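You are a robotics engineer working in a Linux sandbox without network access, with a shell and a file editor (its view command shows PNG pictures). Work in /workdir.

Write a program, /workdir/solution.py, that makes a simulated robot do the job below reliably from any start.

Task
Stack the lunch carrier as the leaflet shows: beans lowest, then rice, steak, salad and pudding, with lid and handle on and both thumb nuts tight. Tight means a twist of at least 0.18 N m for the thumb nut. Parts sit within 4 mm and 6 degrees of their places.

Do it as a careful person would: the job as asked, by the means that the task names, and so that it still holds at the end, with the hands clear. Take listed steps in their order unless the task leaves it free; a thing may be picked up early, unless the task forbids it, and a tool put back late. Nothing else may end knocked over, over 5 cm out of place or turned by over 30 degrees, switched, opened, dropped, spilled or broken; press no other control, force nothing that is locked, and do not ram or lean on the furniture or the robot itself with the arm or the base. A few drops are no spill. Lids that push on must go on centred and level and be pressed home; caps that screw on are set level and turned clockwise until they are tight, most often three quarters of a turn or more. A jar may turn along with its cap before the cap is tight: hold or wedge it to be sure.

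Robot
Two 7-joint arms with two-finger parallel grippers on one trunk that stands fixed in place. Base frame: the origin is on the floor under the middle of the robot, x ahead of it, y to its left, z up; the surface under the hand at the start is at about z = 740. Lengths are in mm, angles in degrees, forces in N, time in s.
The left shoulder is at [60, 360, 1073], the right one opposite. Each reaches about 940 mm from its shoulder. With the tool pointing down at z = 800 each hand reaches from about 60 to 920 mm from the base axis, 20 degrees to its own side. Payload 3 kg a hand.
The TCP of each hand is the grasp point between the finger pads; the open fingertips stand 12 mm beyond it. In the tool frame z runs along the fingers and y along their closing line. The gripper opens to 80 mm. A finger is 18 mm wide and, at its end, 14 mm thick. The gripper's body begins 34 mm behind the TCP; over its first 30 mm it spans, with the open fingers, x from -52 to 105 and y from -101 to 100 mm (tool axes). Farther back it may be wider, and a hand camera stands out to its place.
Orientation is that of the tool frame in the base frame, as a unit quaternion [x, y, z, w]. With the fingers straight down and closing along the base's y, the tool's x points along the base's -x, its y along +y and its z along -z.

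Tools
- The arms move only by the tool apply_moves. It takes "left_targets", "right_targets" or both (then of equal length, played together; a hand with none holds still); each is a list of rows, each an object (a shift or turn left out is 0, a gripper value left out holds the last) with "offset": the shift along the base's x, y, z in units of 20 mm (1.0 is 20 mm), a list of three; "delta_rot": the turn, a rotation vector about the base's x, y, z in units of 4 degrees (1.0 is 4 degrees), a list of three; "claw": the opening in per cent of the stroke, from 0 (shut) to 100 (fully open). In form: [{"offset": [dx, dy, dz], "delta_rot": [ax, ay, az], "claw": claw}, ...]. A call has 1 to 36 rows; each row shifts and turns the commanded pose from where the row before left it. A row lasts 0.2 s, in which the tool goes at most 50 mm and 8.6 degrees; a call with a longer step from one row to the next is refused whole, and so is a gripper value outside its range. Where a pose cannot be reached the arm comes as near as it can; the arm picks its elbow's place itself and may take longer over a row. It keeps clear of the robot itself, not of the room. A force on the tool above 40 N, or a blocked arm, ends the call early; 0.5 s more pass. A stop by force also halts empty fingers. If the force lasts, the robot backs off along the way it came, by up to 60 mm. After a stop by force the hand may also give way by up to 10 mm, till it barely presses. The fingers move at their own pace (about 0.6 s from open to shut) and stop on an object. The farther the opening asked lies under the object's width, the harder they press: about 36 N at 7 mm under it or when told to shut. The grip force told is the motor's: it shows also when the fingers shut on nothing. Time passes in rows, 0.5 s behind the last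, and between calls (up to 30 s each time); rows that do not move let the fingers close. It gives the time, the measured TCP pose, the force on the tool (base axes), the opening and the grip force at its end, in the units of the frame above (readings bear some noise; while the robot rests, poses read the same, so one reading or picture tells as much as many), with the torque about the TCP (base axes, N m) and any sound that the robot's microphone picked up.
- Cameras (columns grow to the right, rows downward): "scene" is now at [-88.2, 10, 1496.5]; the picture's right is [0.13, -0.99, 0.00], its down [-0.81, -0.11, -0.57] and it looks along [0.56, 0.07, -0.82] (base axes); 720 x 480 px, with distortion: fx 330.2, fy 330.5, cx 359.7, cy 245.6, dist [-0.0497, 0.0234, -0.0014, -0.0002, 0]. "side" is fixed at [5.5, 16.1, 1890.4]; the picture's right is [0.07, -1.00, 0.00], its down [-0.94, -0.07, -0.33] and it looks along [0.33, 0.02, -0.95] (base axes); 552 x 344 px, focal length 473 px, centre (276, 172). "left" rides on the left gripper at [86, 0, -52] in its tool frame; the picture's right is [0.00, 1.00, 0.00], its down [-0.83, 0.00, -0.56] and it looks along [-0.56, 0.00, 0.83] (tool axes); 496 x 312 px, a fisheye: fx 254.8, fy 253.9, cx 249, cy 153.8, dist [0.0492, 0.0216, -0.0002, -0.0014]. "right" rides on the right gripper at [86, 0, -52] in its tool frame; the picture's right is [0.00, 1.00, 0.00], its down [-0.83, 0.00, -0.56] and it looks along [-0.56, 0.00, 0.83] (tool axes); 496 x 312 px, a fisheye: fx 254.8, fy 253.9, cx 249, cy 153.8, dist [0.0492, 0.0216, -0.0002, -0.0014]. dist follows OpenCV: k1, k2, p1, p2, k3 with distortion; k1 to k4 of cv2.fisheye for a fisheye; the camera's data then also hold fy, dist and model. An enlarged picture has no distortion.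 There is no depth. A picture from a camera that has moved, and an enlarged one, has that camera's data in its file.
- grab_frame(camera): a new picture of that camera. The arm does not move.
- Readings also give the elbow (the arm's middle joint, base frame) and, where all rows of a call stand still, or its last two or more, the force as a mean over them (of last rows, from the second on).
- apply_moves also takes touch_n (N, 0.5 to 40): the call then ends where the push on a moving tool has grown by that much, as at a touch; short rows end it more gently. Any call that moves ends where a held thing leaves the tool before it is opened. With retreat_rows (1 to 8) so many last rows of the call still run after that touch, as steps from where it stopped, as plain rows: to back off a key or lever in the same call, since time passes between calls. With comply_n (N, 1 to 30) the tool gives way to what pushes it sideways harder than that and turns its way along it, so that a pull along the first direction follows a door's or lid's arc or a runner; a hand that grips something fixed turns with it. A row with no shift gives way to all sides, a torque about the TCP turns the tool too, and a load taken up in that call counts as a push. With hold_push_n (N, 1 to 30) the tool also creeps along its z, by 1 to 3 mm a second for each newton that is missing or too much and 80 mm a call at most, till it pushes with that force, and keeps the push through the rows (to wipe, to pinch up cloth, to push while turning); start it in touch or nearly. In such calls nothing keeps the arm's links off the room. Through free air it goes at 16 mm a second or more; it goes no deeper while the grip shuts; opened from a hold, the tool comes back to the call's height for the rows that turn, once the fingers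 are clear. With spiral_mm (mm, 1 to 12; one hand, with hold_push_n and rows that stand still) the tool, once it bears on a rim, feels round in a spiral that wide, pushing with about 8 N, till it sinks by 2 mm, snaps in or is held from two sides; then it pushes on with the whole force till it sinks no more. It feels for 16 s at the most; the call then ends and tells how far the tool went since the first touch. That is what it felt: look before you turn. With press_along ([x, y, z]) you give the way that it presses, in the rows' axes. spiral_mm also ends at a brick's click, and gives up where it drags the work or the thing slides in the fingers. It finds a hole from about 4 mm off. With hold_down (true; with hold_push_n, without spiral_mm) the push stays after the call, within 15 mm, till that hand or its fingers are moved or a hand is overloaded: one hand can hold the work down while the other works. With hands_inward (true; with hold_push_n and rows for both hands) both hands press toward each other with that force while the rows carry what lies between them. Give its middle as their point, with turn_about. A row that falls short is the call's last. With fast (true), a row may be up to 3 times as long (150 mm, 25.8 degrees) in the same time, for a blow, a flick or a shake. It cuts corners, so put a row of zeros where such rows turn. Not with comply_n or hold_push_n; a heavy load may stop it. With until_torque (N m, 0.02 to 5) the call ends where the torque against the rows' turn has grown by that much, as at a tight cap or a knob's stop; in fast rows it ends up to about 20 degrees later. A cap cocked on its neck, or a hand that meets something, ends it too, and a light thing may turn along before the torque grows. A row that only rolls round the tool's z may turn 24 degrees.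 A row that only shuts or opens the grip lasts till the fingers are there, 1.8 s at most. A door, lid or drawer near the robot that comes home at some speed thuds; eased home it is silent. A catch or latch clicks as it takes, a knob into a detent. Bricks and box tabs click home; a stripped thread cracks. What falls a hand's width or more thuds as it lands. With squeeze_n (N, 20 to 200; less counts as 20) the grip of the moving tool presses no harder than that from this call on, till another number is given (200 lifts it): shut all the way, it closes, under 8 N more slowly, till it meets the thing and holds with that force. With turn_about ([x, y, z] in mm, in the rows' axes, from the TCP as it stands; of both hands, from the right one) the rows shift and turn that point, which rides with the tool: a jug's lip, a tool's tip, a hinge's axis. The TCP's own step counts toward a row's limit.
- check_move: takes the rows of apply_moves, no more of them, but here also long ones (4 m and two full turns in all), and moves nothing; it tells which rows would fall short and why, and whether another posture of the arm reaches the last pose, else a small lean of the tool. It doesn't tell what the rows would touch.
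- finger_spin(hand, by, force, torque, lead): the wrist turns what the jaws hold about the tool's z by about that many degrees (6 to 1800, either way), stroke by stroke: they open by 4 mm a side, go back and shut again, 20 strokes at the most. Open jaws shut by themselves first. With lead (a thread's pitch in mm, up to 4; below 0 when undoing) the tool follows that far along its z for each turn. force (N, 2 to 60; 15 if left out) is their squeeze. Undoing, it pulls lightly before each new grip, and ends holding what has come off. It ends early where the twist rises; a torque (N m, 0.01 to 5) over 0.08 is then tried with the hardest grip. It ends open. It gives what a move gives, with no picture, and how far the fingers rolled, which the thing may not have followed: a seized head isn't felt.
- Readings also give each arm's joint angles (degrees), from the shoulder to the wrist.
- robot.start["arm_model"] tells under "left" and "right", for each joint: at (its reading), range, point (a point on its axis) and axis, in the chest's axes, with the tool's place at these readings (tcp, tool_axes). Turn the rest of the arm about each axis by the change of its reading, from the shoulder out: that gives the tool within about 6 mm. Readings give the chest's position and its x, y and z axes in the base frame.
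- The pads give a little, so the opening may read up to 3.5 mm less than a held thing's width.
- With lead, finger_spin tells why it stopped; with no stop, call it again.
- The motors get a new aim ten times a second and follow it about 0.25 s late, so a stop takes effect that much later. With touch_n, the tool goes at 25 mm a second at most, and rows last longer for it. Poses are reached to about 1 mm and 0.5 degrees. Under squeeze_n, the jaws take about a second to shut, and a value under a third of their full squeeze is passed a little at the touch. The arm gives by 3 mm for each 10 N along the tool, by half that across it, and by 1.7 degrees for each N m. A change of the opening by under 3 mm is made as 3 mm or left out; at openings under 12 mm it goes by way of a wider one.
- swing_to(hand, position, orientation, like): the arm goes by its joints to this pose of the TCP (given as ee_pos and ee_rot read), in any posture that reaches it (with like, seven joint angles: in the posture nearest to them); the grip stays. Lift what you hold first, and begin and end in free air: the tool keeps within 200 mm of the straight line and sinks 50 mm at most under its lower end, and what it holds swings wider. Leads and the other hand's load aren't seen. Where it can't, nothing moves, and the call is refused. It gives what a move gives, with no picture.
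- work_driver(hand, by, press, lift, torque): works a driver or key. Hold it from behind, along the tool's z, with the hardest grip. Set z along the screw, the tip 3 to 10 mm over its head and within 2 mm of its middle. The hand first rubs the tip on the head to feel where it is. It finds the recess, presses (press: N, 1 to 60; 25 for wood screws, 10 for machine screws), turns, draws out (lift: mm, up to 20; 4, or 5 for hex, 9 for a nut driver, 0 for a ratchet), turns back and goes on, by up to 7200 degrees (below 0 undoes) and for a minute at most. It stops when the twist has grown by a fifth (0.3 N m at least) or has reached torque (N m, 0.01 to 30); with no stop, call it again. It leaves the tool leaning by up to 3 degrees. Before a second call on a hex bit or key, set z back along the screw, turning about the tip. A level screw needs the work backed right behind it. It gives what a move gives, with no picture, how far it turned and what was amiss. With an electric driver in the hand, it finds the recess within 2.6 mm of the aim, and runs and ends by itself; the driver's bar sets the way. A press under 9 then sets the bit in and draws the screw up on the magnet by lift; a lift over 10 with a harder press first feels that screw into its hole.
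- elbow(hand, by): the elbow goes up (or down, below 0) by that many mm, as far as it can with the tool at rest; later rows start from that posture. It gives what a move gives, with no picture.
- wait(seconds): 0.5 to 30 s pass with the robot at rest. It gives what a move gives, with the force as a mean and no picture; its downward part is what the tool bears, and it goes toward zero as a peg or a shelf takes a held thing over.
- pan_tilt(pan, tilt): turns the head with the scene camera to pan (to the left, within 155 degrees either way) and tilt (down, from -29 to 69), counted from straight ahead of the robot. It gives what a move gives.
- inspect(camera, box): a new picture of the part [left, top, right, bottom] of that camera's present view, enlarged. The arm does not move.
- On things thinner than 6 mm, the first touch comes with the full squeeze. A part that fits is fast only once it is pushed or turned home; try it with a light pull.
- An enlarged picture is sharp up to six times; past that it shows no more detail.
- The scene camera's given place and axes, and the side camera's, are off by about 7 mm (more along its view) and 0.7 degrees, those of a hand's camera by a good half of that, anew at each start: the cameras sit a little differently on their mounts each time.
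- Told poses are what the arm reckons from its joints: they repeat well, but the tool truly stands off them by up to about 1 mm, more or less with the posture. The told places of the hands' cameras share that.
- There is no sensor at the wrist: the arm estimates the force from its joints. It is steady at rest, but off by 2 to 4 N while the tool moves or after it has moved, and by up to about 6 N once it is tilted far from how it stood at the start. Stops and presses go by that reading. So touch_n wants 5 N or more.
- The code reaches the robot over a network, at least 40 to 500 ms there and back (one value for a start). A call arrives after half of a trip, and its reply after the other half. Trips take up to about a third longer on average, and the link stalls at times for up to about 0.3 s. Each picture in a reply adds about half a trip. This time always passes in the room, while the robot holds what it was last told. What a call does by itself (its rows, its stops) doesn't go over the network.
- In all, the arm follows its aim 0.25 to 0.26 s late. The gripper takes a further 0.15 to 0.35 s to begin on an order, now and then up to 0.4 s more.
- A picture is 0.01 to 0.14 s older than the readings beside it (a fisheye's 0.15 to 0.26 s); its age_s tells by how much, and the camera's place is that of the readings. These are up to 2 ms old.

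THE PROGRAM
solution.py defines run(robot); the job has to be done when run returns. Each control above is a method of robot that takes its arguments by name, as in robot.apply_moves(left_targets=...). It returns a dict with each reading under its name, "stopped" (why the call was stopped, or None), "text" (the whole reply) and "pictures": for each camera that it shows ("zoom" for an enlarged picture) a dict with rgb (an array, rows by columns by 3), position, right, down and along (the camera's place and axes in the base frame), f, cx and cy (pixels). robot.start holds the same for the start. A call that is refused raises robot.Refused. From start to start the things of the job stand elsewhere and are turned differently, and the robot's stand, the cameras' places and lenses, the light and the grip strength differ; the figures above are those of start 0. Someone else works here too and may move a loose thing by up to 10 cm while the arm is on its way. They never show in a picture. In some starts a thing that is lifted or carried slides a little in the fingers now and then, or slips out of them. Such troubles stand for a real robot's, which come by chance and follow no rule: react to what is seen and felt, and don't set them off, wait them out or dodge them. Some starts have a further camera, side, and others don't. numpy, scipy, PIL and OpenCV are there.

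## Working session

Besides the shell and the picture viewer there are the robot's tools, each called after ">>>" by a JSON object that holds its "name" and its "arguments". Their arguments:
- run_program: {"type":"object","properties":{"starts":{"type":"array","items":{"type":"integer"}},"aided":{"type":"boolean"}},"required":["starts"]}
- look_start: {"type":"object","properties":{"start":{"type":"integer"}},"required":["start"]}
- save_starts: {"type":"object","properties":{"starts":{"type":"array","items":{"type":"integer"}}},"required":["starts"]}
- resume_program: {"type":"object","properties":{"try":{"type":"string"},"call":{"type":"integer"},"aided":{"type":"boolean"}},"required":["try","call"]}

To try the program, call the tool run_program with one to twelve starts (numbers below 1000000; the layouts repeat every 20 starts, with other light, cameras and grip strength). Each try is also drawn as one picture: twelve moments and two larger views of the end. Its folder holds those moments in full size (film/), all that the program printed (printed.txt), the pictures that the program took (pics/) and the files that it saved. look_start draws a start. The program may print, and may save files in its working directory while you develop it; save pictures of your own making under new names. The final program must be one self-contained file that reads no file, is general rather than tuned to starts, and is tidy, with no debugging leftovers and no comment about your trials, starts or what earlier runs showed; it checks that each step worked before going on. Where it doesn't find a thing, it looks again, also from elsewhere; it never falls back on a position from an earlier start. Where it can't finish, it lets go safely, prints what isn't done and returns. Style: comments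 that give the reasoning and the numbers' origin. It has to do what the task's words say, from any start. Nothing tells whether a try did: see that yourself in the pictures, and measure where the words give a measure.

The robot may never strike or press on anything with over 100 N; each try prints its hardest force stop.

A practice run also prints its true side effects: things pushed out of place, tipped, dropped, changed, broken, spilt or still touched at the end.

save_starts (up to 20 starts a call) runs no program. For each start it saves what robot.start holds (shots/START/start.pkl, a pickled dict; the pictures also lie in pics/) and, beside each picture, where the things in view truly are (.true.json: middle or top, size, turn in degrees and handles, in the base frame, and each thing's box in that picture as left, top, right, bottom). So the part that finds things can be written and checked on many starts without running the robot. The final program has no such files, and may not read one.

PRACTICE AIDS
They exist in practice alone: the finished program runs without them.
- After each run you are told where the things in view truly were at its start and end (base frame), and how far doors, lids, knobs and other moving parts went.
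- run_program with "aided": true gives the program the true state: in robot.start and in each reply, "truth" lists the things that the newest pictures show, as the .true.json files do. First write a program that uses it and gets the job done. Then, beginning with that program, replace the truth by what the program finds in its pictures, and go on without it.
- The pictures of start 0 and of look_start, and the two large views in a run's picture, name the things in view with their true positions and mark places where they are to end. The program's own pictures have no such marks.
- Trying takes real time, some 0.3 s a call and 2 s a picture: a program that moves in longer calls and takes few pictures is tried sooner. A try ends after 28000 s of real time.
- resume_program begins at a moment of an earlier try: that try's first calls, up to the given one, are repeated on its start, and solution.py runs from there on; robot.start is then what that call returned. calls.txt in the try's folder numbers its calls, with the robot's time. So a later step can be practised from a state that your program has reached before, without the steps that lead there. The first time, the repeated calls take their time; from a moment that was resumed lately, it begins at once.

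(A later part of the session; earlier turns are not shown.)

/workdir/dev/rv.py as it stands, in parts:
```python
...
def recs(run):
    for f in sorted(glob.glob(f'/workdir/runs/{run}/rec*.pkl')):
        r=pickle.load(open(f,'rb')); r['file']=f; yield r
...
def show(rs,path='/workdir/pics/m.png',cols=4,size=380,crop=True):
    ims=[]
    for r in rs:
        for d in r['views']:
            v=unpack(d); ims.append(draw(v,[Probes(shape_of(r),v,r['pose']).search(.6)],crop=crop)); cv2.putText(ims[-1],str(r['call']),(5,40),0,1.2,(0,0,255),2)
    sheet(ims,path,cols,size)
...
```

```bash
cd /workdir; cat src/g_job.py; ls runs
```

```text
# --------------------------------------------------------------------------------------------
# The job
# --------------------------------------------------------------------------------------------

TOUCH = 10.0     # N; the force reading may swing by 4 N either way in motion
TIGHT = 0.18     # N m, as the task asks
THREAD = 6.0     # mm over its seat at which a nut takes the thread; the pitch is 1 mm
SWEEP = 60.0     # degrees to either side that the fingers can turn a nut and miss the handle's post


class Job:
    def __init__(self, robot):
        self.scene = Scene(robot)
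        self.planner = Planner(self.scene)
        self.nuts = []    # (nut, plan) of those that are on a rod

    # ---- Picking up and putting down ----

    def pick(self, arm, thing, grip):
        scene = self.scene
        scene.travel(arm, thing.pose @ grip.pose)
        arm.claw(grip.opening)
        for height, doubt in ((85, 35), (0, 6)):
            arm.glide(shifted(thing.pose @ grip.pose @ rigid((0, 0, -45)), height * UP), bend=True)
            fit = scene.locate(arm, thing.shape, thing.pose, doubt)
            trace("located", arm, thing=thing, fit=fit)
            if fit.share() < 0.45:
                thing.known = False
                raise Setback(f"the {thing.name} is not where it was")
            thing.pose = fit.pose
            if scene.stands(thing):
                thing.pose = upright(*fit.pose[:2, 3], scene.table, yaw_of(fit.pose))
        # From here on the fingers may shift it.
        thing.known = False
        if arm.glide(thing.pose @ grip.pose, 5, TOUCH):
            raise Setback(f"the fingers met something on their way to the {thing.name}")
        arm.claw(0)
        if abs(arm.read("grip_width") - grip.width) > 2.5:
            width = arm.read("grip_width")
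            arm.claw(grip.opening)
            raise Setback(f"the fingers shut to {width} mm on the {thing.name}")
        arm.held, arm.load = inverse(grip.pose), (thing, grip)
        arm.glide(shifted(arm.pose, LOW * UP), 15, bend=True)
        self.check_grip(arm)

    def check_grip(self, arm):
        """Measure how the part sits in the fingers; it may slide or swivel between the pads."""
        thing, _ = arm.load
        shape = thing.shape
        view = arm.look(arm.outline(shape, arm.pose @ arm.held), 8)
        rolls = range(-6, 7, 2) if len(shape.yaws) > 1 else [0]

        def fit_from(guess):
            return Fit(shape, [view], guess, (3, 0.7, 3, 1.2, 2, 3 * (len(rolls) > 1)), ROUGH, pivot=view.tool)

        fit = fit_from(view.tool @ arm.held)
        if fit.share() < 0.72:
            poses = [view.tool @ rigid(turn=(0, pitch, roll)) @ arm.held
                     for pitch in range(-9, 10, 3) for roll in rolls]
            other = max((fit_from(pose) for _, pose in scan(shape, [view], poses, 1.2, 6, 7.2)[:3]), key=Fit.share)
            fit = other if other.share() > fit.share() + 0.05 else fit
        trace("held", arm, thing=thing, fit=fit, before=arm.held,
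              slid=np.concatenate(step_between(np.eye(4), inverse(view.tool) @ fit.pose @ inverse(arm.held))))
        if fit.share() < 0.4:
            raise Setback(f"the {thing.name} has shifted in the fingers")
        arm.held = inverse(view.tool) @ fit.pose

    def carry_up(self, arm, target):
        """Bring the held part to a pose higher than all things."""
        foot = self.planner.foot(arm, arm.load[0], target)
        if foot is not None:
            arm.swing(foot)
        arm.glide(raised(arm.pose, target[2, 3]), 48, bend=True)
        arm.swing(target)

    def release(self, arm):
        (thing, grip), pose = arm.load, arm.pose @ arm.held
        thing.pose, arm.held = pose, None
        arm.claw(grip.opening)

    def set_down(self, arm):
        """Put the held part on a free spot, as upright as can be, and draw the hand back."""
        scene, (thing, grip) = self.scene, arm.load
        tool = self.planner.spot(arm, thing, arm.held, grip.opening)[1]
        if tool is None:
            raise Setback(f"there is no room for the {thing.name}")
        trace("spot", arm, at=(tool @ arm.held)[:3, 3], lean=lean_of(tool), tilt=tilt_of(tool @ arm.held))
        over = raised(tool, tool[2, 3] + LOW)
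        if self.planner.passable(arm, thing, arm.arc(arm.pose, over, 14)):
            arm.swing(over)
        else:
            self.carry_up(arm, raised(tool, scene.table + HIGH))
            arm.glide(over, bend=True)
        arm.glide(shifted(tool, 8 * UP), 15)
        arm.glide(shifted(tool, -UP), 3, TOUCH)
        self.release(arm)
        thing.known = scene.stands(thing)
        arm.glide(arm.pose @ rigid((0, 0, -45)), 15, bend=True)

    def move_aside(self, thing):
        """Move a thing to where it can be worked with."""
        arm, grip = self.planner.hold(thing)
        self.pick(arm, thing, grip)
        self.set_down(arm)

    # ---- Threading a part onto the rods ----

    def measure_rods(self, part, plan):
        """Measure the rods from two sides, with the empty hand that will thread."""
        scene, stack, arm = self.scene, self.scene.stack, plan.arm

        def aside(y):
            over = stack.pose @ pointing_down(0, 0, TIP + 55, yaw_of(plan.goal @ plan.grip.pose))
            return arm.within_reach(over @ rigid((0, y, 0)))

        scene.travel(arm, aside(75))
        arm.claw(16)
        arm.glide(aside(75))
        fit = scene.locate(arm, stack.shape, stack.pose, 25)
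        trace("stack", arm, thing=stack, fit=fit)
        if fit.share() < 0.45:
            stack.known = False
            raise Setback("the frame is not where it was")
        stack.pose = upright(*fit.pose[:2, 3], scene.table, yaw_of(fit.pose))
        low = max(TIP - 40, stack.shape.height + 3)
        tips = [Tips([x], low) for x in sorted(apply(plan.goal, part.shape.holes)[:, 0], reverse=True)]
        views = [[arm.look(arm.outline(tip, stack.pose), 8)] for tip in tips]
        arm.glide(aside(-75))
        places = []
        for tip, seen in zip(tips, views):
            seen.append(arm.look(arm.outline(tip, stack.pose), 8))
            fit = Fit(tip, seen, scan(tip, seen, [stack.pose], 0.4, 2.8)[0][1], (2, 2, 1, 0, 0, 0), FINE)
            trace("rod", arm, thing=stack, fit=fit, off=(fit.pose - stack.pose)[:3, 3])
            if fit.share() < 0.45:
                raise Setback("a rod's tip can't be made out")
            places.append(apply(inverse(stack.pose) @ fit.pose, (0, 0, 0)))
        turn = math.degrees((places[0][1] - places[-1][1]) / (2 * ROD))
        stack.pose = stack.pose @ upright(*np.mean(places, 0), turn)
        trace("rods", arm, pose=stack.pose)

    def check_frame(self, arm):
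        """Make sure, looking past the held part, that nobody has moved the frame meanwhile."""
        stack = self.scene.stack
        view = arm.look(arm.outline(stack.shape, stack.pose), 8)
        screens = [(arm.load[0].shape, view.tool @ arm.held)]
        fit = Fit(stack.shape, [view], stack.pose, (2, 2, 1, 0.3, 0.3, 1), ROUGH, screens)
        trace("frame", arm, thing=stack, fit=fit, n=len(fit.hits))
        if fit.share() < 0.3:
            stack.known = False
            raise Setback("the frame has been moved")

    def thread(self, arm, goal):
        """Lower the held part over the rods' tips, until they stand 9 mm in its holes."""
        stack, part = self.scene.stack, arm.load[0]
        holes = part.shape.holes
        at_tips = stack.pose @ raised(goal, TIP - holes[0][2])

        def holding_at(z):
            return shifted(at_tips, z * UP) @ inverse(arm.held)

        def holes_off():
            self.check_grip(arm)
            return apply(arm.pose @ arm.held, holes) - apply(at_tips, holes)

        self.carry_up(arm, holding_at(holes[0][2] + 22))
        arm.rows([{}])
        self.check_frame(arm)
        for _ in range(3):
            arm.glide(holding_at(12))
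            for _ in range(3):
                # The holes leave the rods 1 mm of play and the tips' chamfer takes up 1 mm more;
                # a short move ends within 0.5 mm.
                miss = np.abs(holes_off()[:, :2]).max()
                trace("aligned", arm, miss=miss)
                if miss > 0.7:
                    arm.glide(holding_at(6))
                if miss < 2:
                    break
            arm.glide(holding_at(-9), 2.5, TOUCH)
            off = holes_off()
            trace("entered", arm, off=off)
            if off[:, 2].max() < -4 and np.abs(off[:, :2]).max() < 3.5:
                return
            arm.glide(shifted(arm.pose, 25 * UP))
        raise Setback(f"the {part.name} catches on a rod's tip")

    def lower(self, arm, goal):
        """Slide the held part down the rods until it rests."""
        seat = shifted(self.scene.stack.pose @ goal, 0.5 * UP)
        # A pan's foot nests only if it is centred more closely than the rods hold it.
        for x, y in ((0, 0), (0, 0), (1, 0), (-1, 0), (0, 1), (0, -1), (1, 1), (-1, -1)):
            arm.glide(seat @ rigid((x, y, 0)) @ inverse(arm.held), 5, TOUCH)
            self.check_grip(arm)
            height = (arm.pose @ arm.held)[2, 3] - seat[2, 3]
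            trace("lowered", arm, off=height)
            if height < 2.2:
                return
            arm.glide(shifted(arm.pose, 4 * UP))
        raise Setback(f"the {arm.load[0].name} sticks on the rods")

    def is_seated(self, arm, part, goal):
        seat = self.scene.stack.pose @ goal
        arm.glide(shifted(arm.pose, 40 * UP), bend=True)
        fit = self.scene.locate(arm, part.shape, seat, 5, (3, 3, 2, 1, 1, 3))
        shift = fit.pose[:3, 3] - seat[:3, 3]
        trace("seated", arm, thing=part, fit=fit, shift=shift)
        return fit.share() > 0.4 and np.abs(shift).max() < 3

    # ---- The thumb nuts ----

    def grip_nut(self, nut, plan):
        """With open fingers, roll back to the start of a stroke; then centre on the nut and shut."""
        arm, stack = plan.arm, self.scene.stack
        start = yaw_of(stack.pose @ plan.goal @ plan.grip.pose) + SWEEP
        # Clockwise from above is a positive roll of a tool that points down.
        arm.rows([{"claw": 45}] + arm.roll(wrap(yaw_of(arm.pose) - start + SWEEP) - SWEEP, 23) + [{}])
        fit = self.scene.locate(arm, nut.shape, nut.pose, 4, (3, 3, 1, 0.3, 0.3, 0))
        trace("nut", arm, thing=nut, fit=fit)
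        if fit.share() < 0.45:
            stack.known = False
            raise Setback(f"the {nut.name} is not between the fingers")
        nut.pose = upright(*fit.pose[:3, 3], 0)
        arm.glide(pointing_down(*apply(nut.pose, (0, 0, 15)), start))
        arm.claw(0)

    def run_down(self, nut, plan):
        """Turn a nut down to about half a turn short of its seat.

        Tightened alone, it would tip lid and handle and lift their other end off the thread.
        """
        for stroke in range(round((THREAD - 0.6) * 180 / SWEEP)):
            self.grip_nut(nut, plan)
            stopped = plan.arm.rows(plan.arm.roll(2 * SWEEP, 8), True, until_torque=0.3)
            trace("stroke", plan.arm, stroke=stroke, stopped=stopped)
            nut.pose = shifted(nut.pose, -SWEEP / 180 * UP)
        plan.arm.claw(36)

    def turned_along(self, arm, nut):
        """By how many degrees the carrier has turned clockwise about a nut."""
        stack = self.scene.stack
        view = arm.look(arm.outline(stack.shape, stack.pose), 15)
        poses = [turned(nut.pose, -a) @ inverse(nut.pose) @ stack.pose for a in np.arange(-3, 18, 1.5)]
        score, pose = scan(stack.shape, [view], poses, 1.0, 3)[0]
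        trace("along", arm, score=score, turn=wrap(yaw_of(stack.pose) - yaw_of(pose)))
        return wrap(yaw_of(stack.pose) - yaw_of(pose))

    def find_carrier(self, arm):
        """Measure the carrier from over a nut, with the fingers above it."""
        stack = self.scene.stack
        fit = self.scene.locate(arm, stack.shape, stack.pose, 40)
        trace("stack", arm, thing=stack, fit=fit)
        if fit.share() < 0.4:
            stack.known = False
            raise Setback("the carrier is not where it was")
        stack.pose = upright(*fit.pose[:2, 3], self.scene.table, yaw_of(fit.pose))

    def tighten(self, nut, plan):
        """Turn a nut until its twist is surely over TIGHT. Returns how far the fingers turned.

        The twist is read from the joints: each reading scatters by 0.07 N m about an offset.
        So the offset is taken in free air, and the nut is turned in steps of 10 degrees until
        the mean of the last few readings is over the mark by three times its own scatter.
        """
        scene, arm, twists = self.scene, plan.arm, []

        def step():
            arm.rows(arm.roll(10, 5) + [{}, {}], True, until_torque=0.6)
            return arm.read("wrist_torque")[2]

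        def is_tight():
            counts = np.arange(1, len(twists) + 1)
            return np.any(np.cumsum(twists[::-1]) / counts > TIGHT + 0.01 + 0.2 / np.sqrt(counts))

        def over_nut(z):
            place = scene.stack.pose @ plan.goal
            return pointing_down(*apply(place, (0, 0, z)), yaw_of(place @ plan.grip.pose))

        offset = None
        for _ in range(10):
            if offset is None or along:
                if offset is None:
                    scene.travel(arm, over_nut(0))
                    arm.claw(36)
                    arm.glide(turned(over_nut(65), SWEEP))
                    offset = np.mean([step() for _ in range(12)])
                arm.glide(over_nut(65))
                self.find_carrier(arm)
                arm.glide(over_nut(40))
                fit = scene.locate(arm, nut.shape, scene.stack.pose @ plan.goal, 5, (3, 3, 1, 0.3, 0.3, 0))
                nut.pose = upright(*fit.pose[:3, 3], 0)
                if fit.share() < 0.45 or arm.glide(
                        pointing_down(*apply(nut.pose, (0, 0, 15)), yaw_of(arm.pose)), 5, TOUCH):
                    raise Setback(f"the fingers don't get round the {nut.name}")
            self.grip_nut(nut, plan)
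            for _ in range(round(SWEEP / 5)):
                twists.append(step() - offset)
                trace("twist", arm, twist=twists[-1], offset=offset)
                # From about 0.3 N m on the carrier turns along, and it tips if that goes on.
                along = twists[-1] > 0.1 and self.turned_along(arm, nut) > 4
                if along or is_tight():
                    break
            arm.claw(36)
            if along or is_tight():
                arm.glide(shifted(arm.pose, 50 * UP))
            if is_tight():
                self.find_carrier(arm)
                return 10 * len(twists)
        raise Setback(f"the {nut.name} doesn't get tight")

    def tighten_both(self):
        """Tighten the nuts by turns, until one is found to be tight still."""
        for count, (nut, plan) in enumerate(3 * self.nuts[::-1]):
            if self.tighten(nut, plan) <= 50 and count > 0:
                return
        raise Setback("the thumb nuts don't stay tight")

    # ---- The whole ----

    def stack_part(self, part, plan):
        scene, arm, is_nut = self.scene, plan.arm, isinstance(part.shape, Nut)
        rest = shifted(plan.goal, THREAD * is_nut * UP)
        self.measure_rods(part, plan)
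        self.pick(arm, part, plan.grip)
        self.thread(arm, plan.goal)
        self.lower(arm, rest)
        self.release(arm)
        if is_nut:
            self.run_down(part, plan)
        if not self.is_seated(arm, part, plan.goal):
            raise Setback(f"the {part.name} is not in its place")
        if is_nut:
            scene.free_rods.remove(round(plan.goal[0, 3]))
            self.nuts.append((part, plan))
        scene.stack.shape = Stack(scene.stack.shape.layers + [(part.shape, plan.goal[:3, 3])])
        scene.loose.remove(part)
        trace("checkpoint", None, job=self)

    def prepare(self):
        scene = self.scene
        scene.survey()
        surveyed = scene.stack.pose
        for arm in scene.arms[::-1]:
            scene.calibrate(arm)
        scene.bias = (scene.stack.pose - surveyed)[:3, 3] * (1, 1, 0)
        for thing in [*scene.loose, scene.leaflet]:
            if thing.known:
                thing.pose = raised(shifted(thing.pose, scene.bias), scene.table)
        trace("checkpoint", None, job=self)

    def next_step(self):
        scene = self.scene
        for arm in scene.arms:
            if arm.held is not None:
                arm.rise(scene.table + HIGH)
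                self.set_down(arm)
        if not all(thing.known for thing in [scene.stack, *scene.loose[:1]]):
            scene.survey()
        if not scene.stack.known:
            raise Setback("the frame can't be seen")
        if not scene.loose:
            self.tighten_both()
            return True
        part = scene.loose[0]
        if not part.known:
            raise Setback(f"the {part.name} can't be seen")
        if len(scene.stack.shape.layers) == 1 and self.planner.prospect(scene.stack, scene.stack.pose[None])[0] > 1.2:
            self.move_aside(scene.stack)
            return False
        plan = self.planner.plan(part) if scene.stands(part) else Plan(np.inf, None, None, None)
        trace("plan", plan.arm, part=part, plan=plan)
        if plan.arm is None:
            self.move_aside(part)
        else:
            self.stack_part(part, plan)
        return False

    def run(self):
        scene, done, failures = self.scene, False, 0
        self.prepare()
        for _ in range(40):
            left = len(scene.loose)
            try:
                done = self.next_step()
            except Setback as setback:
                print("Setback:", setback)
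                trace("setback " + str(setback), None, job=self, slip=isinstance(setback, Slip))
                failures += 1 - 0.7 * isinstance(setback, Slip)
            failures *= len(scene.loose) == left
            if done or failures >= 3:
                break
        for arm in scene.by_turns():
            scene.park(arm)
        print("Done." if done else "Not done: " + ", ".join([p.name for p in scene.loose] + ["tightening"]))


def run(robot):
    Job(robot).run()
002_start3
003_start3
004_start3
005_start2
006_start2
007_start2
008_start8
009_start5
009_start9
010_start0
010_start1
010_start10
010_start2
010_start3
010_start4
010_start5
010_start6
010_start7
010_start8
011_start6
012_start0
012_start1
012_start3
012_start8
013_start3
015_start18
015_start4
016_start10
016_start3
017_start10
017_start3
018_start10
019_start10
020_start10
021_start10
022_start14
022_start15
022_start5
```

View /workdir/start0/pics/000_scene.png

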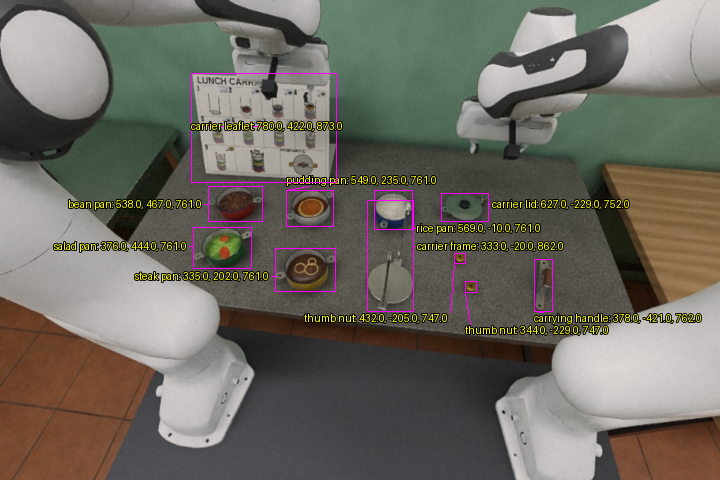

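```bash
cd /workdir; grep -n "plan . handle" runs/022_start5/trace.txt | head; awk '/plan . handle/{f=1} f' runs/022_start5/trace.txt | cut -c1-190 | head -50
```

```text
122:301 t629.3 plan l handle strain 0.21 lean 0 
147:359 t728.5 plan l handle strain 0.21 lean 0 
170:411 t817.2 plan l handle strain 0.21 lean 0 
301 t629.3 plan l handle strain 0.21 lean 0 
307 t642.9 stack l frame share 0.85 hole 0.86 err [-0.6, 0.1, -1.1] 0.3 tilt 0.2/0 
311 t647.7 rod l frame share 0.88 hole 0.96  off [0.8, 0.65, 0.67]
312 t647.7 rod l frame share 0.93 hole 0.83  off [1.07, 0.58, 0.64]
312 t647.7 rods l err [-0.2, 0.6, -1.2] 0.4 tilt 0.0/0 
318 t659.0 located l handle share 0.86 hole 1.00 err [-0.6, 0.7, -1.0] -0.2 tilt 0.2/0 
320 t661.8 located l handle share 0.77 hole 1.00 err [-0.8, 0.7, -0.8] 0.1 tilt 0.5/0 
324 t669.9 held l handle share 0.82 hole 0.92 err [0.4, 0.9, -1.1] -0.6 tilt 1.1/0 slid [-0.37, 0.57, -0.72, 0.35, 0.83, 0.41]
330 t680.4 frame l frame share 0.78 hole 0.90 err [-0.2, 0.4, -1.1] 0.2 tilt 0.1/0 n 379.0
332 t682.6 held l handle share 0.74 hole 0.67 err [0.5, 2.2, -0.7] -1.3 tilt 0.7/1 slid [0.55, 1.02, -0.35, 0.6, 0.12, 0.81]
332 t682.6 aligned l miss 2.13
334 t684.9 held l handle share 0.79 hole 0.71 err [0.4, 2.7, -0.1] -0.6 tilt 0.1/1 slid [0.37, 0.38, -0.26, 0.04, -0.23, -0.27]
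334 t684.9 aligned l miss 0.45
336 t687.9 held l handle share 0.75 hole 0.62 err [0.2, 2.9, 0.3] -1.6 tilt 0.9/1 slid [-0.06, 0.02, -0.05, 0.59, 0.03, 0.79]
336 t687.9 entered l off [[0.98, -0.92, -0.64], [-0.78, 0.94, 1.65]]
339 t691.6 held l handle share 0.76 hole 0.65 err [0.8, 2.2, 0.0] -0.9 tilt 0.2/1 slid [0.17, 0.03, -0.09, -0.42, 0.15, -0.76]
339 t691.6 aligned l miss 0.91
342 t695.9 held l handle share 0.73 hole 0.54 err [0.1, 2.5, -0.1] -1.5 tilt 0.7/1 slid [-0.21, 0.01, 0.09, 0.41, -0.21, 0.73]
342 t695.9 entered l off [[0.98, -1.24, 0.38], [-0.66, 0.48, 1.93]]
345 t699.6 held l handle share 0.79 hole 0.62 err [0.5, 2.8, 0.1] -0.5 tilt 0.8/2 slid [0.25, 0.01, -0.12, -0.47, 0.2, -0.99]
345 t699.6 aligned l miss 1.36
348 t703.9 held l handle share 0.74 hole 0.54 err [0.4, 2.0, -0.1] -1.9 tilt 0.9/1 slid [-0.11, -0.05, 0.05, 0.52, -0.13, 1.05]
348 t703.9 entered l off [[1.42, -1.02, -0.99], [-0.72, 1.24, 1.17]]
349 t706.2 setback the handle catches on a rod's tip  
350 t707.6 spot l at [375.0, -150.0, 738.14] lean 1.79 tilt 0.0
359 t728.5 plan l handle strain 0.21 lean 0 
365 t740.5 stack l frame share 0.86 hole 0.82 err [-0.4, -0.0, -1.0] 0.4 tilt 0.2/0 
369 t745.3 rod l frame share 0.62 hole 0.54  off [0.6, 0.91, 0.94]
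370 t745.3 rod l frame share 0.81 hole 0.52  off [0.94, 0.49, -0.07]
370 t745.3 rods l err [-0.0, 0.5, -1.4] 0.6 tilt 0.0/0 
376 t756.9 located l handle share 0.87 hole 1.00 err [-0.5, 0.4, -0.2] 0.3 tilt 0.6/0 
378 t759.6 located l handle share 0.81 hole 1.00 err [-0.2, 0.1, -0.8] 0.4 tilt 0.6/0 
382 t767.8 held l handle share 0.83 hole 1.00 err [0.1, -0.2, -0.4] 0.7 tilt 0.9/0 slid [-0.19, -0.92, -0.91, -0.08, 1.0, -0.34]
388 t779.2 frame l frame share 0.79 hole 0.74 err [-0.3, 0.3, -1.3] 0.3 tilt 0.1/0 n 379.0
390 t781.6 held l handle share 0.82 hole 0.71 err [-1.7, 0.2, -0.1] 0.6 tilt 0.4/1 slid [0.97, -1.01, -0.57, -0.32, 0.1, 0.02]
390 t781.6 aligned l miss 1.65
393 t786.1 held l handle share 0.82 hole 0.69 err [-1.8, -0.4, -0.2] 1.0 tilt 0.4/1 slid [-0.12, 0.01, 0.04, -0.03, -0.04, -0.1]
393 t786.1 entered l off [[0.7, -0.19, -0.13], [0.08, 0.43, 0.64]]
396 t789.7 held l handle share 0.82 hole 0.69 err [-2.2, -0.1, -0.4] 0.4 tilt 0.2/1 slid [0.18, 0.0, -0.1, 0.07, -0.02, 0.11]
396 t789.7 aligned l miss 0.51
398 t793.3 held l handle share 0.84 hole 0.65 err [-1.7, -0.1, -0.6] 1.0 tilt 0.9/1 slid [-0.21, -0.01, 0.12, -0.17, 0.04, -0.21]
398 t793.3 entered l off [[0.96, -0.74, -1.22], [0.23, -0.03, 0.88]]
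401 t797.0 held l handle share 0.82 hole 0.69 err [-1.8, -0.6, -0.2] 0.9 tilt 0.0/1 slid [0.2, -0.0, -0.11, 0.12, -0.05, 0.16]
401 t797.0 aligned l miss 0.47
403 t800.5 held l handle share 0.83 hole 0.69 err [-1.4, -0.1, 0.1] 1.1 tilt 0.7/1 slid [-0.24, -0.01, 0.12, -0.28, -0.01, -0.35]
403 t800.5 entered l off [[0.2, -0.87, -1.27], [-0.61, -0.06, 0.42]]
404 t802.6 setback the handle catches on a rod's tip  
405 t804.1 spot l at [375.0, -150.0, 738.14] lean 1.23 tilt 0.0
411 t817.2 plan l handle strain 0.21 lean 0 
417 t829.1 stack l frame share 0.84 hole 0.85 err [-0.6, 0.0, -1.0] 0.3 tilt 0.2/0 
```

```bash
cd /workdir; grep -E " held | rods | located " runs/022_start14/trace.txt | cut -c1-150 | head -70; ls runs/022_start*/state*
```

```text
49 t108.5 located l frame share 0.86 hole 0.75 err [-0.4, -0.0, -2.3] 0.1 tilt 0.1/0 
51 t110.6 located l frame share 0.92 hole 1.00 err [0.1, 0.0, -1.7] 0.1 tilt 0.1/0 
55 t117.1 held l frame share 0.89 hole 0.71 err [0.4, -0.5, -2.8] 0.6 tilt 0.7/1 slid [-1.92, -0.17, 0.99, 0.44, 0.27, -0.53]
70 t141.6 rods l err [-0.0, -0.5, -1.4] 0.5 tilt 0.0/0 
75 t149.8 located l bean pan share 0.89 hole 1.00 err [-0.1, -0.0, -1.1] -0.3 tilt 0.1/0 
77 t151.9 located l bean pan share 0.20 hole 0.62 err [-33.6, -70.1, -1.5] -3.1 tilt 0.0/0 
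100 t211.8 rods l err [0.1, -0.6, -1.5] 0.5 tilt 0.0/0 
105 t221.6 located l bean pan share 0.89 hole 1.00 err [0.2, 0.2, -1.3] -0.3 tilt 0.1/0 
107 t223.7 located l bean pan share 0.81 hole 1.00 err [0.2, 0.2, -0.7] -0.4 tilt 0.0/0 
111 t230.1 held l bean pan share 0.70 hole 0.80 err [0.3, -0.4, -1.2] 0.3 tilt 0.7/0 slid [-0.73, -0.94, -1.15, 0.41, 0.12, -0.75]
118 t241.8 held l bean pan share 0.67 hole 0.77 err [-0.1, -0.2, -0.9] 0.5 tilt 0.4/0 slid [0.12, 0.06, -0.09, 0.14, -0.15, 0.05]
120 t245.3 held l bean pan share 0.66 hole 0.60 err [-0.2, -0.2, -0.6] 0.5 tilt 0.2/0 slid [0.01, -0.0, -0.01, 0.01, -0.01, -0.0]
123 t255.7 held l bean pan share 0.65 hole 0.77 err [0.1, 0.1, -0.9] 0.5 tilt 0.5/1 slid [-0.03, 0.06, 0.09, -0.05, -0.03, 0.0]
141 t280.8 rods r err [0.0, 1.1, -1.2] 0.2 tilt 0.0/0 
147 t290.4 located r rice pan share 0.89 hole 1.00 err [0.3, 1.3, -0.6] 0.1 tilt 0.1/0 
149 t292.5 located r rice pan share 0.95 hole 1.00 err [0.2, 1.6, -0.5] 0.1 tilt 0.1/0 
153 t298.7 held r rice pan share 0.75 hole 1.00 err [-0.2, 1.2, -0.1] -0.2 tilt 0.3/0 slid [-0.19, 0.75, -0.28, -0.1, -0.47, 0.42]
161 t311.3 held r rice pan share 0.82 hole 1.00 err [-0.7, 1.1, -0.3] -0.4 tilt 0.7/1 slid [-1.33, 0.05, 5.58, -0.58, 0.41, 1.38]
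163 t313.2 held r rice pan share 0.80 hole 1.00 err [-0.3, 1.1, -0.4] -0.6 tilt 0.1/0 slid [-0.04, 0.01, -0.04, -0.06, 0.05, 0.03]
165 t315.7 held r rice pan share 0.79 hole 0.72 err [0.2, 0.8, -1.0] -0.6 tilt 0.1/0 slid [0.0, -0.0, 0.03, -0.03, 0.02, 0.02]
167 t323.4 held r rice pan share 0.82 hole 0.79 err [-0.2, 0.8, -0.3] 0.1 tilt 0.2/0 slid [0.09, 0.05, -0.29, 0.1, -0.17, -0.17]
180 t336.0 rods r err [-0.1, 1.3, -1.5] 0.1 tilt 0.0/0 
185 t344.2 located r steak pan share 0.90 hole 1.00 err [-0.3, 1.0, -0.6] -0.3 tilt 0.1/0 
187 t346.2 located r steak pan share 0.88 hole 1.00 err [-0.1, 1.0, -0.4] -0.2 tilt 0.1/0 
191 t352.7 held r steak pan share 0.67 hole 1.00 err [-0.1, 1.0, 0.1] -0.0 tilt 0.4/0 slid [0.48, 0.77, -1.25, -0.17, -0.22, -0.3]
199 t364.5 held r steak pan share 0.76 hole 1.00 err [-0.2, 1.1, -0.8] -0.5 tilt 0.4/0 slid [2.14, 0.03, 2.95, -0.18, -0.05, -2.2]
201 t366.0 held r steak pan share 0.72 hole 1.00 err [-0.5, 1.5, -0.6] 0.1 tilt 0.4/0 slid [-0.14, -0.04, 0.32, 0.01, 0.34, 0.1]
203 t368.5 held r steak pan share 0.69 hole 0.71 err [-0.1, 0.8, -1.0] 0.1 tilt 0.2/0 slid [-0.02, -0.0, 0.06, 0.01, 0.05, 0.02]
205 t375.3 held r steak pan share 0.68 hole 0.88 err [-0.7, 1.3, -0.4] 0.1 tilt 0.3/0 slid [0.04, -0.01, -0.18, 0.21, -0.2, -0.03]
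223 t401.6 rods l err [0.1, -0.6, -1.6] 0.4 tilt 0.0/0 
229 t411.7 located l salad pan share 0.92 hole 1.00 err [-0.2, -0.4, -0.9] 0.1 tilt 0.1/0 
231 t413.8 located l salad pan share 0.91 hole 1.00 err [-0.1, -0.5, -0.8] 0.1 tilt 0.1/0 
235 t420.0 held l salad pan share 0.67 hole 0.90 err [0.3, 0.1, -0.0] 0.1 tilt 0.2/0 slid [-0.12, -0.67, -0.67, 0.05, 0.07, -0.18]
243 t432.2 held l salad pan share 0.74 hole 0.93 err [-0.0, -0.3, -1.4] 0.3 tilt 0.5/0 slid [-0.03, -0.11, 0.25, 0.19, 0.33, -0.0]
245 t435.3 held l salad pan share 0.74 hole 0.79 err [0.3, -0.2, -1.1] 0.3 tilt 0.3/1 slid [-0.0, -0.03, -0.02, 0.02, 0.01, 0.0]
247 t440.0 held l salad pan share 0.67 hole 0.72 err [0.2, 0.2, -1.0] 0.3 tilt 0.3/0 slid [0.04, -0.06, -0.04, 0.04, -0.02, 0.04]
260 t453.5 rods l err [0.1, -0.3, -1.5] 0.3 tilt 0.0/0 
265 t462.1 located l pudding pan share 0.88 hole 1.00 err [-0.3, -0.2, -1.1] -0.5 tilt 0.2/0 
267 t464.1 located l pudding pan share 0.97 hole 1.00 err [-0.2, -0.1, -1.1] -0.5 tilt 0.1/0 
271 t470.6 held l pudding pan share 0.70 hole 0.80 err [0.3, -0.3, -1.0] 0.1 tilt 0.4/0 slid [-0.39, -0.83, -1.62, 0.22, -0.28, -0.41]
279 t483.2 held l pudding pan share 0.81 hole 0.76 err [-0.1, 0.2, -1.1] 0.5 tilt 0.4/0 slid [-3.86, 0.22, 3.73, 0.38, 0.05, -4.11]
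281 t485.2 held l pudding pan share 0.81 hole 0.76 err [-0.1, 0.3, -1.0] 0.2 tilt 0.1/0 slid [-0.03, -0.08, -0.03, 0.01, 0.08, -0.02]
283 t487.7 held l pudding pan share 0.77 hole 0.77 err [0.3, -0.5, -0.4] 0.2 tilt 0.1/0 slid [0.06, -0.07, -0.14, 0.03, -0.09, 0.06]
285 t491.0 held l pudding pan share 0.76 hole 0.68 err [0.7, 0.3, -0.5] 0.2 tilt 0.1/0 slid [-0.01, 0.05, -0.01, 0.05, -0.01, -0.02]
302 t514.3 rods r err [-0.2, 0.8, -0.9] 0.2 tilt 0.0/0 
308 t525.3 located r lid share 0.98 hole 1.00 err [0.7, 1.2, -0.9] -0.6 tilt 0.1/0 
310 t527.3 located r lid share 0.96 hole 1.00 err [0.4, 1.3, -0.7] -0.6 tilt 0.1/0 
314 t534.4 held r lid share 0.85 hole 0.65 err [0.0, 1.2, -0.1] -0.6 tilt 0.1/0 slid [0.42, 0.01, -0.42, 0.12, 0.09, -0.24]
322 t547.1 held r lid share 0.93 hole 0.85 err [-0.5, 1.6, -1.0] -0.1 tilt 0.3/0 slid [0.2, 0.08, 2.07, 0.07, -0.11, -6.95]
324 t549.3 held r lid share 0.90 hole 0.75 err [-0.0, 1.3, -0.9] -0.6 tilt 0.2/0 slid [0.1, -0.01, -0.03, 0.04, -0.02, -0.04]
326 t552.0 held r lid share 0.93 hole 0.81 err [0.3, 1.7, -0.9] 0.0 tilt 0.3/0 slid [-0.01, -0.02, 0.0, -0.01, 0.03, -0.02]
328 t554.9 held r lid share 0.86 hole 0.92 err [-0.4, 1.5, -1.1] 0.1 tilt 0.5/0 slid [0.05, 0.01, 0.05, 0.02, -0.26, -0.09]
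346 t579.1 rods l err [0.1, -0.5, -1.1] 0.4 tilt 0.0/0 
352 t588.6 located l handle share 0.86 hole 1.00 err [-0.2, 0.4, -0.7] -0.3 tilt 0.0/0 
354 t590.7 located l handle share 0.78 hole 1.00 err [-0.4, 0.2, -0.5] -0.5 tilt 0.3/0 
358 t597.6 held l handle share 0.73 hole 1.00 err [0.9, 0.2, -0.6] 0.3 tilt 0.9/0 slid [0.26, -0.9, -1.04, -0.66, 0.45, -0.61]
366 t608.2 held l handle share 0.87 hole 1.00 err [-0.0, 1.2, -0.0] 0.7 tilt 0.4/0 slid [0.09, -0.54, -0.03, -0.29, -0.18, -0.27]
368 t611.4 held l handle share 0.68 hole 0.71 err [1.4, 1.1, -0.1] 0.5 tilt 0.6/1 slid [0.58, -0.46, -0.55, -0.04, 0.45, 0.18]
370 t614.0 held l handle share 0.69 hole 0.73 err [0.6, 2.1, -0.3] 0.3 tilt 0.1/1 slid [0.09, -0.06, -0.08, 0.02, -0.22, -0.02]
381 t628.7 rods l err [0.0, -0.5, -1.4] 0.4 tilt 0.0/0 
386 t636.0 located l first thumb nut share 0.97 hole 1.00 err [0.8, 0.2, 0.2]  tilt 0.1/0 
388 t637.9 located l first thumb nut share 0.95 hole 1.00 err [1.3, 1.2, 0.7]  tilt 0.1/0 
392 t644.8 held l first thumb nut share 0.98 hole 1.00 err [0.8, 0.8, 0.1]  tilt 0.2/0 slid [0.33, -0.07, -1.73, -0.04, 0.02, 0.0]
399 t656.1 held l first thumb nut share 0.96 hole 1.00 err [0.3, 1.7, 0.3]  tilt 0.2/0 slid [0.53, 0.04, -0.36, -0.01, 0.11, -0.0]
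401 t659.1 held l first thumb nut share 0.95 hole 1.00 err [-0.3, 1.4, 0.5]  tilt 0.5/0 slid [-0.14, -0.05, 0.08, -0.35, 0.21, 0.0]
404 t661.8 held l first thumb nut share 0.94 hole 1.00 err [0.3, 1.9, 0.0]  tilt 0.2/0 slid [0.13, 0.02, -0.07, 0.36, -0.01, -0.0]
406 t664.7 held l first thumb nut share 0.99 hole 1.00 err [-0.3, 0.8, -0.0]  tilt 0.3/0 slid [-0.21, 0.0, 0.15, -0.14, -0.15, 0.0]
409 t667.3 held l first thumb nut share 0.92 hole 1.00 err [-0.3, 1.6, -0.3]  tilt 0.4/0 slid [0.32, 0.02, -0.2, 0.23, 0.07, 0.0]
411 t670.2 held l first thumb nut share 0.98 hole 1.00 err [-0.0, 2.2, 0.4]  tilt 0.4/0 slid [0.05, -0.0, -0.02, -0.03, 0.08, 0.0]
426 t694.5 rods l err [-0.1, -0.4, -1.1] 0.2 tilt 0.0/0 
runs/022_start14/state126.pkl
runs/022_start14/state170.pkl
runs/022_start14/state208.pkl
runs/022_start14/state250.pkl
runs/022_start14/state288.pkl
runs/022_start14/state331.pkl
runs/022_start14/state373.pkl
runs/022_start14/state44.pkl
runs/022_start15/state118.pkl
runs/022_start15/state160.pkl
runs/022_start15/state241.pkl
runs/022_start15/state285.pkl
runs/022_start15/state322.pkl
runs/022_start15/state399.pkl
runs/022_start15/state40.pkl
runs/022_start15/state78.pkl
runs/022_start5/state114.pkl
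runs/022_start5/state149.pkl
runs/022_start5/state186.pkl
runs/022_start5/state224.pkl
runs/022_start5/state260.pkl
runs/022_start5/state301.pkl
runs/022_start5/state38.pkl
```

```bash
cd /workdir; sed -n '/def draw/,/def bead/p' dev/geo.py; cat > dev/v1.py <<'E'
import sys; sys.path.insert(0,'/workdir/dev')
from rv import *
run=sys.argv[1]; C=[int(a) for a in sys.argv[2:]]
show([r for r in recs(run) if r['call'] in C and 'shape' in r and r['what'] in('held','nut','seated','frame')],cols=2,size=760,crop=False)
E
python3 dev/v1.py 022_start5 324 334 382 396
```

```text
def draw(v,probes,sc=2,crop=True):
    im=cv2.resize(v.rgb.astype(np.uint8)[:,:,::-1],None,fx=sc,fy=sc,interpolation=cv2.INTER_CUBIC).copy()
    for p in probes:
        h=p.hits() if hasattr(p,'weight') else np.ones(len(p.pixels),bool)
        for q,k in zip(p.pixels,h): cv2.circle(im,tuple(int(round(t*16)) for t in (q+.5)*sc-.5),12,(255,0,255) if k else (0,255,255),-1,cv2.LINE_AA,4)
    if crop:
        P=np.vstack([p.pixels for p in probes])*sc
        if len(P):
            lo=np.maximum(P.min(0)-25,0).astype(int); hi=(P.max(0)+25).astype(int); im=im[lo[1]:hi[1],lo[0]:hi[0]]
    return im
def sheet(ims,path,cols=3,size=500):
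    out=[]
    for i in ims:
        k=size/max(i.shape[:2]); i=cv2.resize(i,None,fx=k,fy=k,interpolation=cv2.INTER_AREA if k<1 else cv2.INTER_CUBIC)
        o=np.zeros((size,size,3),np.uint8); o[:i.shape[0],:i.shape[1]]=i[:size,:size]; out.append(o)
    while len(out)%cols: out.append(np.zeros_like(out[0]))
    cv2.imwrite(path,np.vstack([np.hstack(out[k:k+cols]) for k in range(0,len(out),cols)]))
def bead(name,r,z,t,eye,n=120):
```

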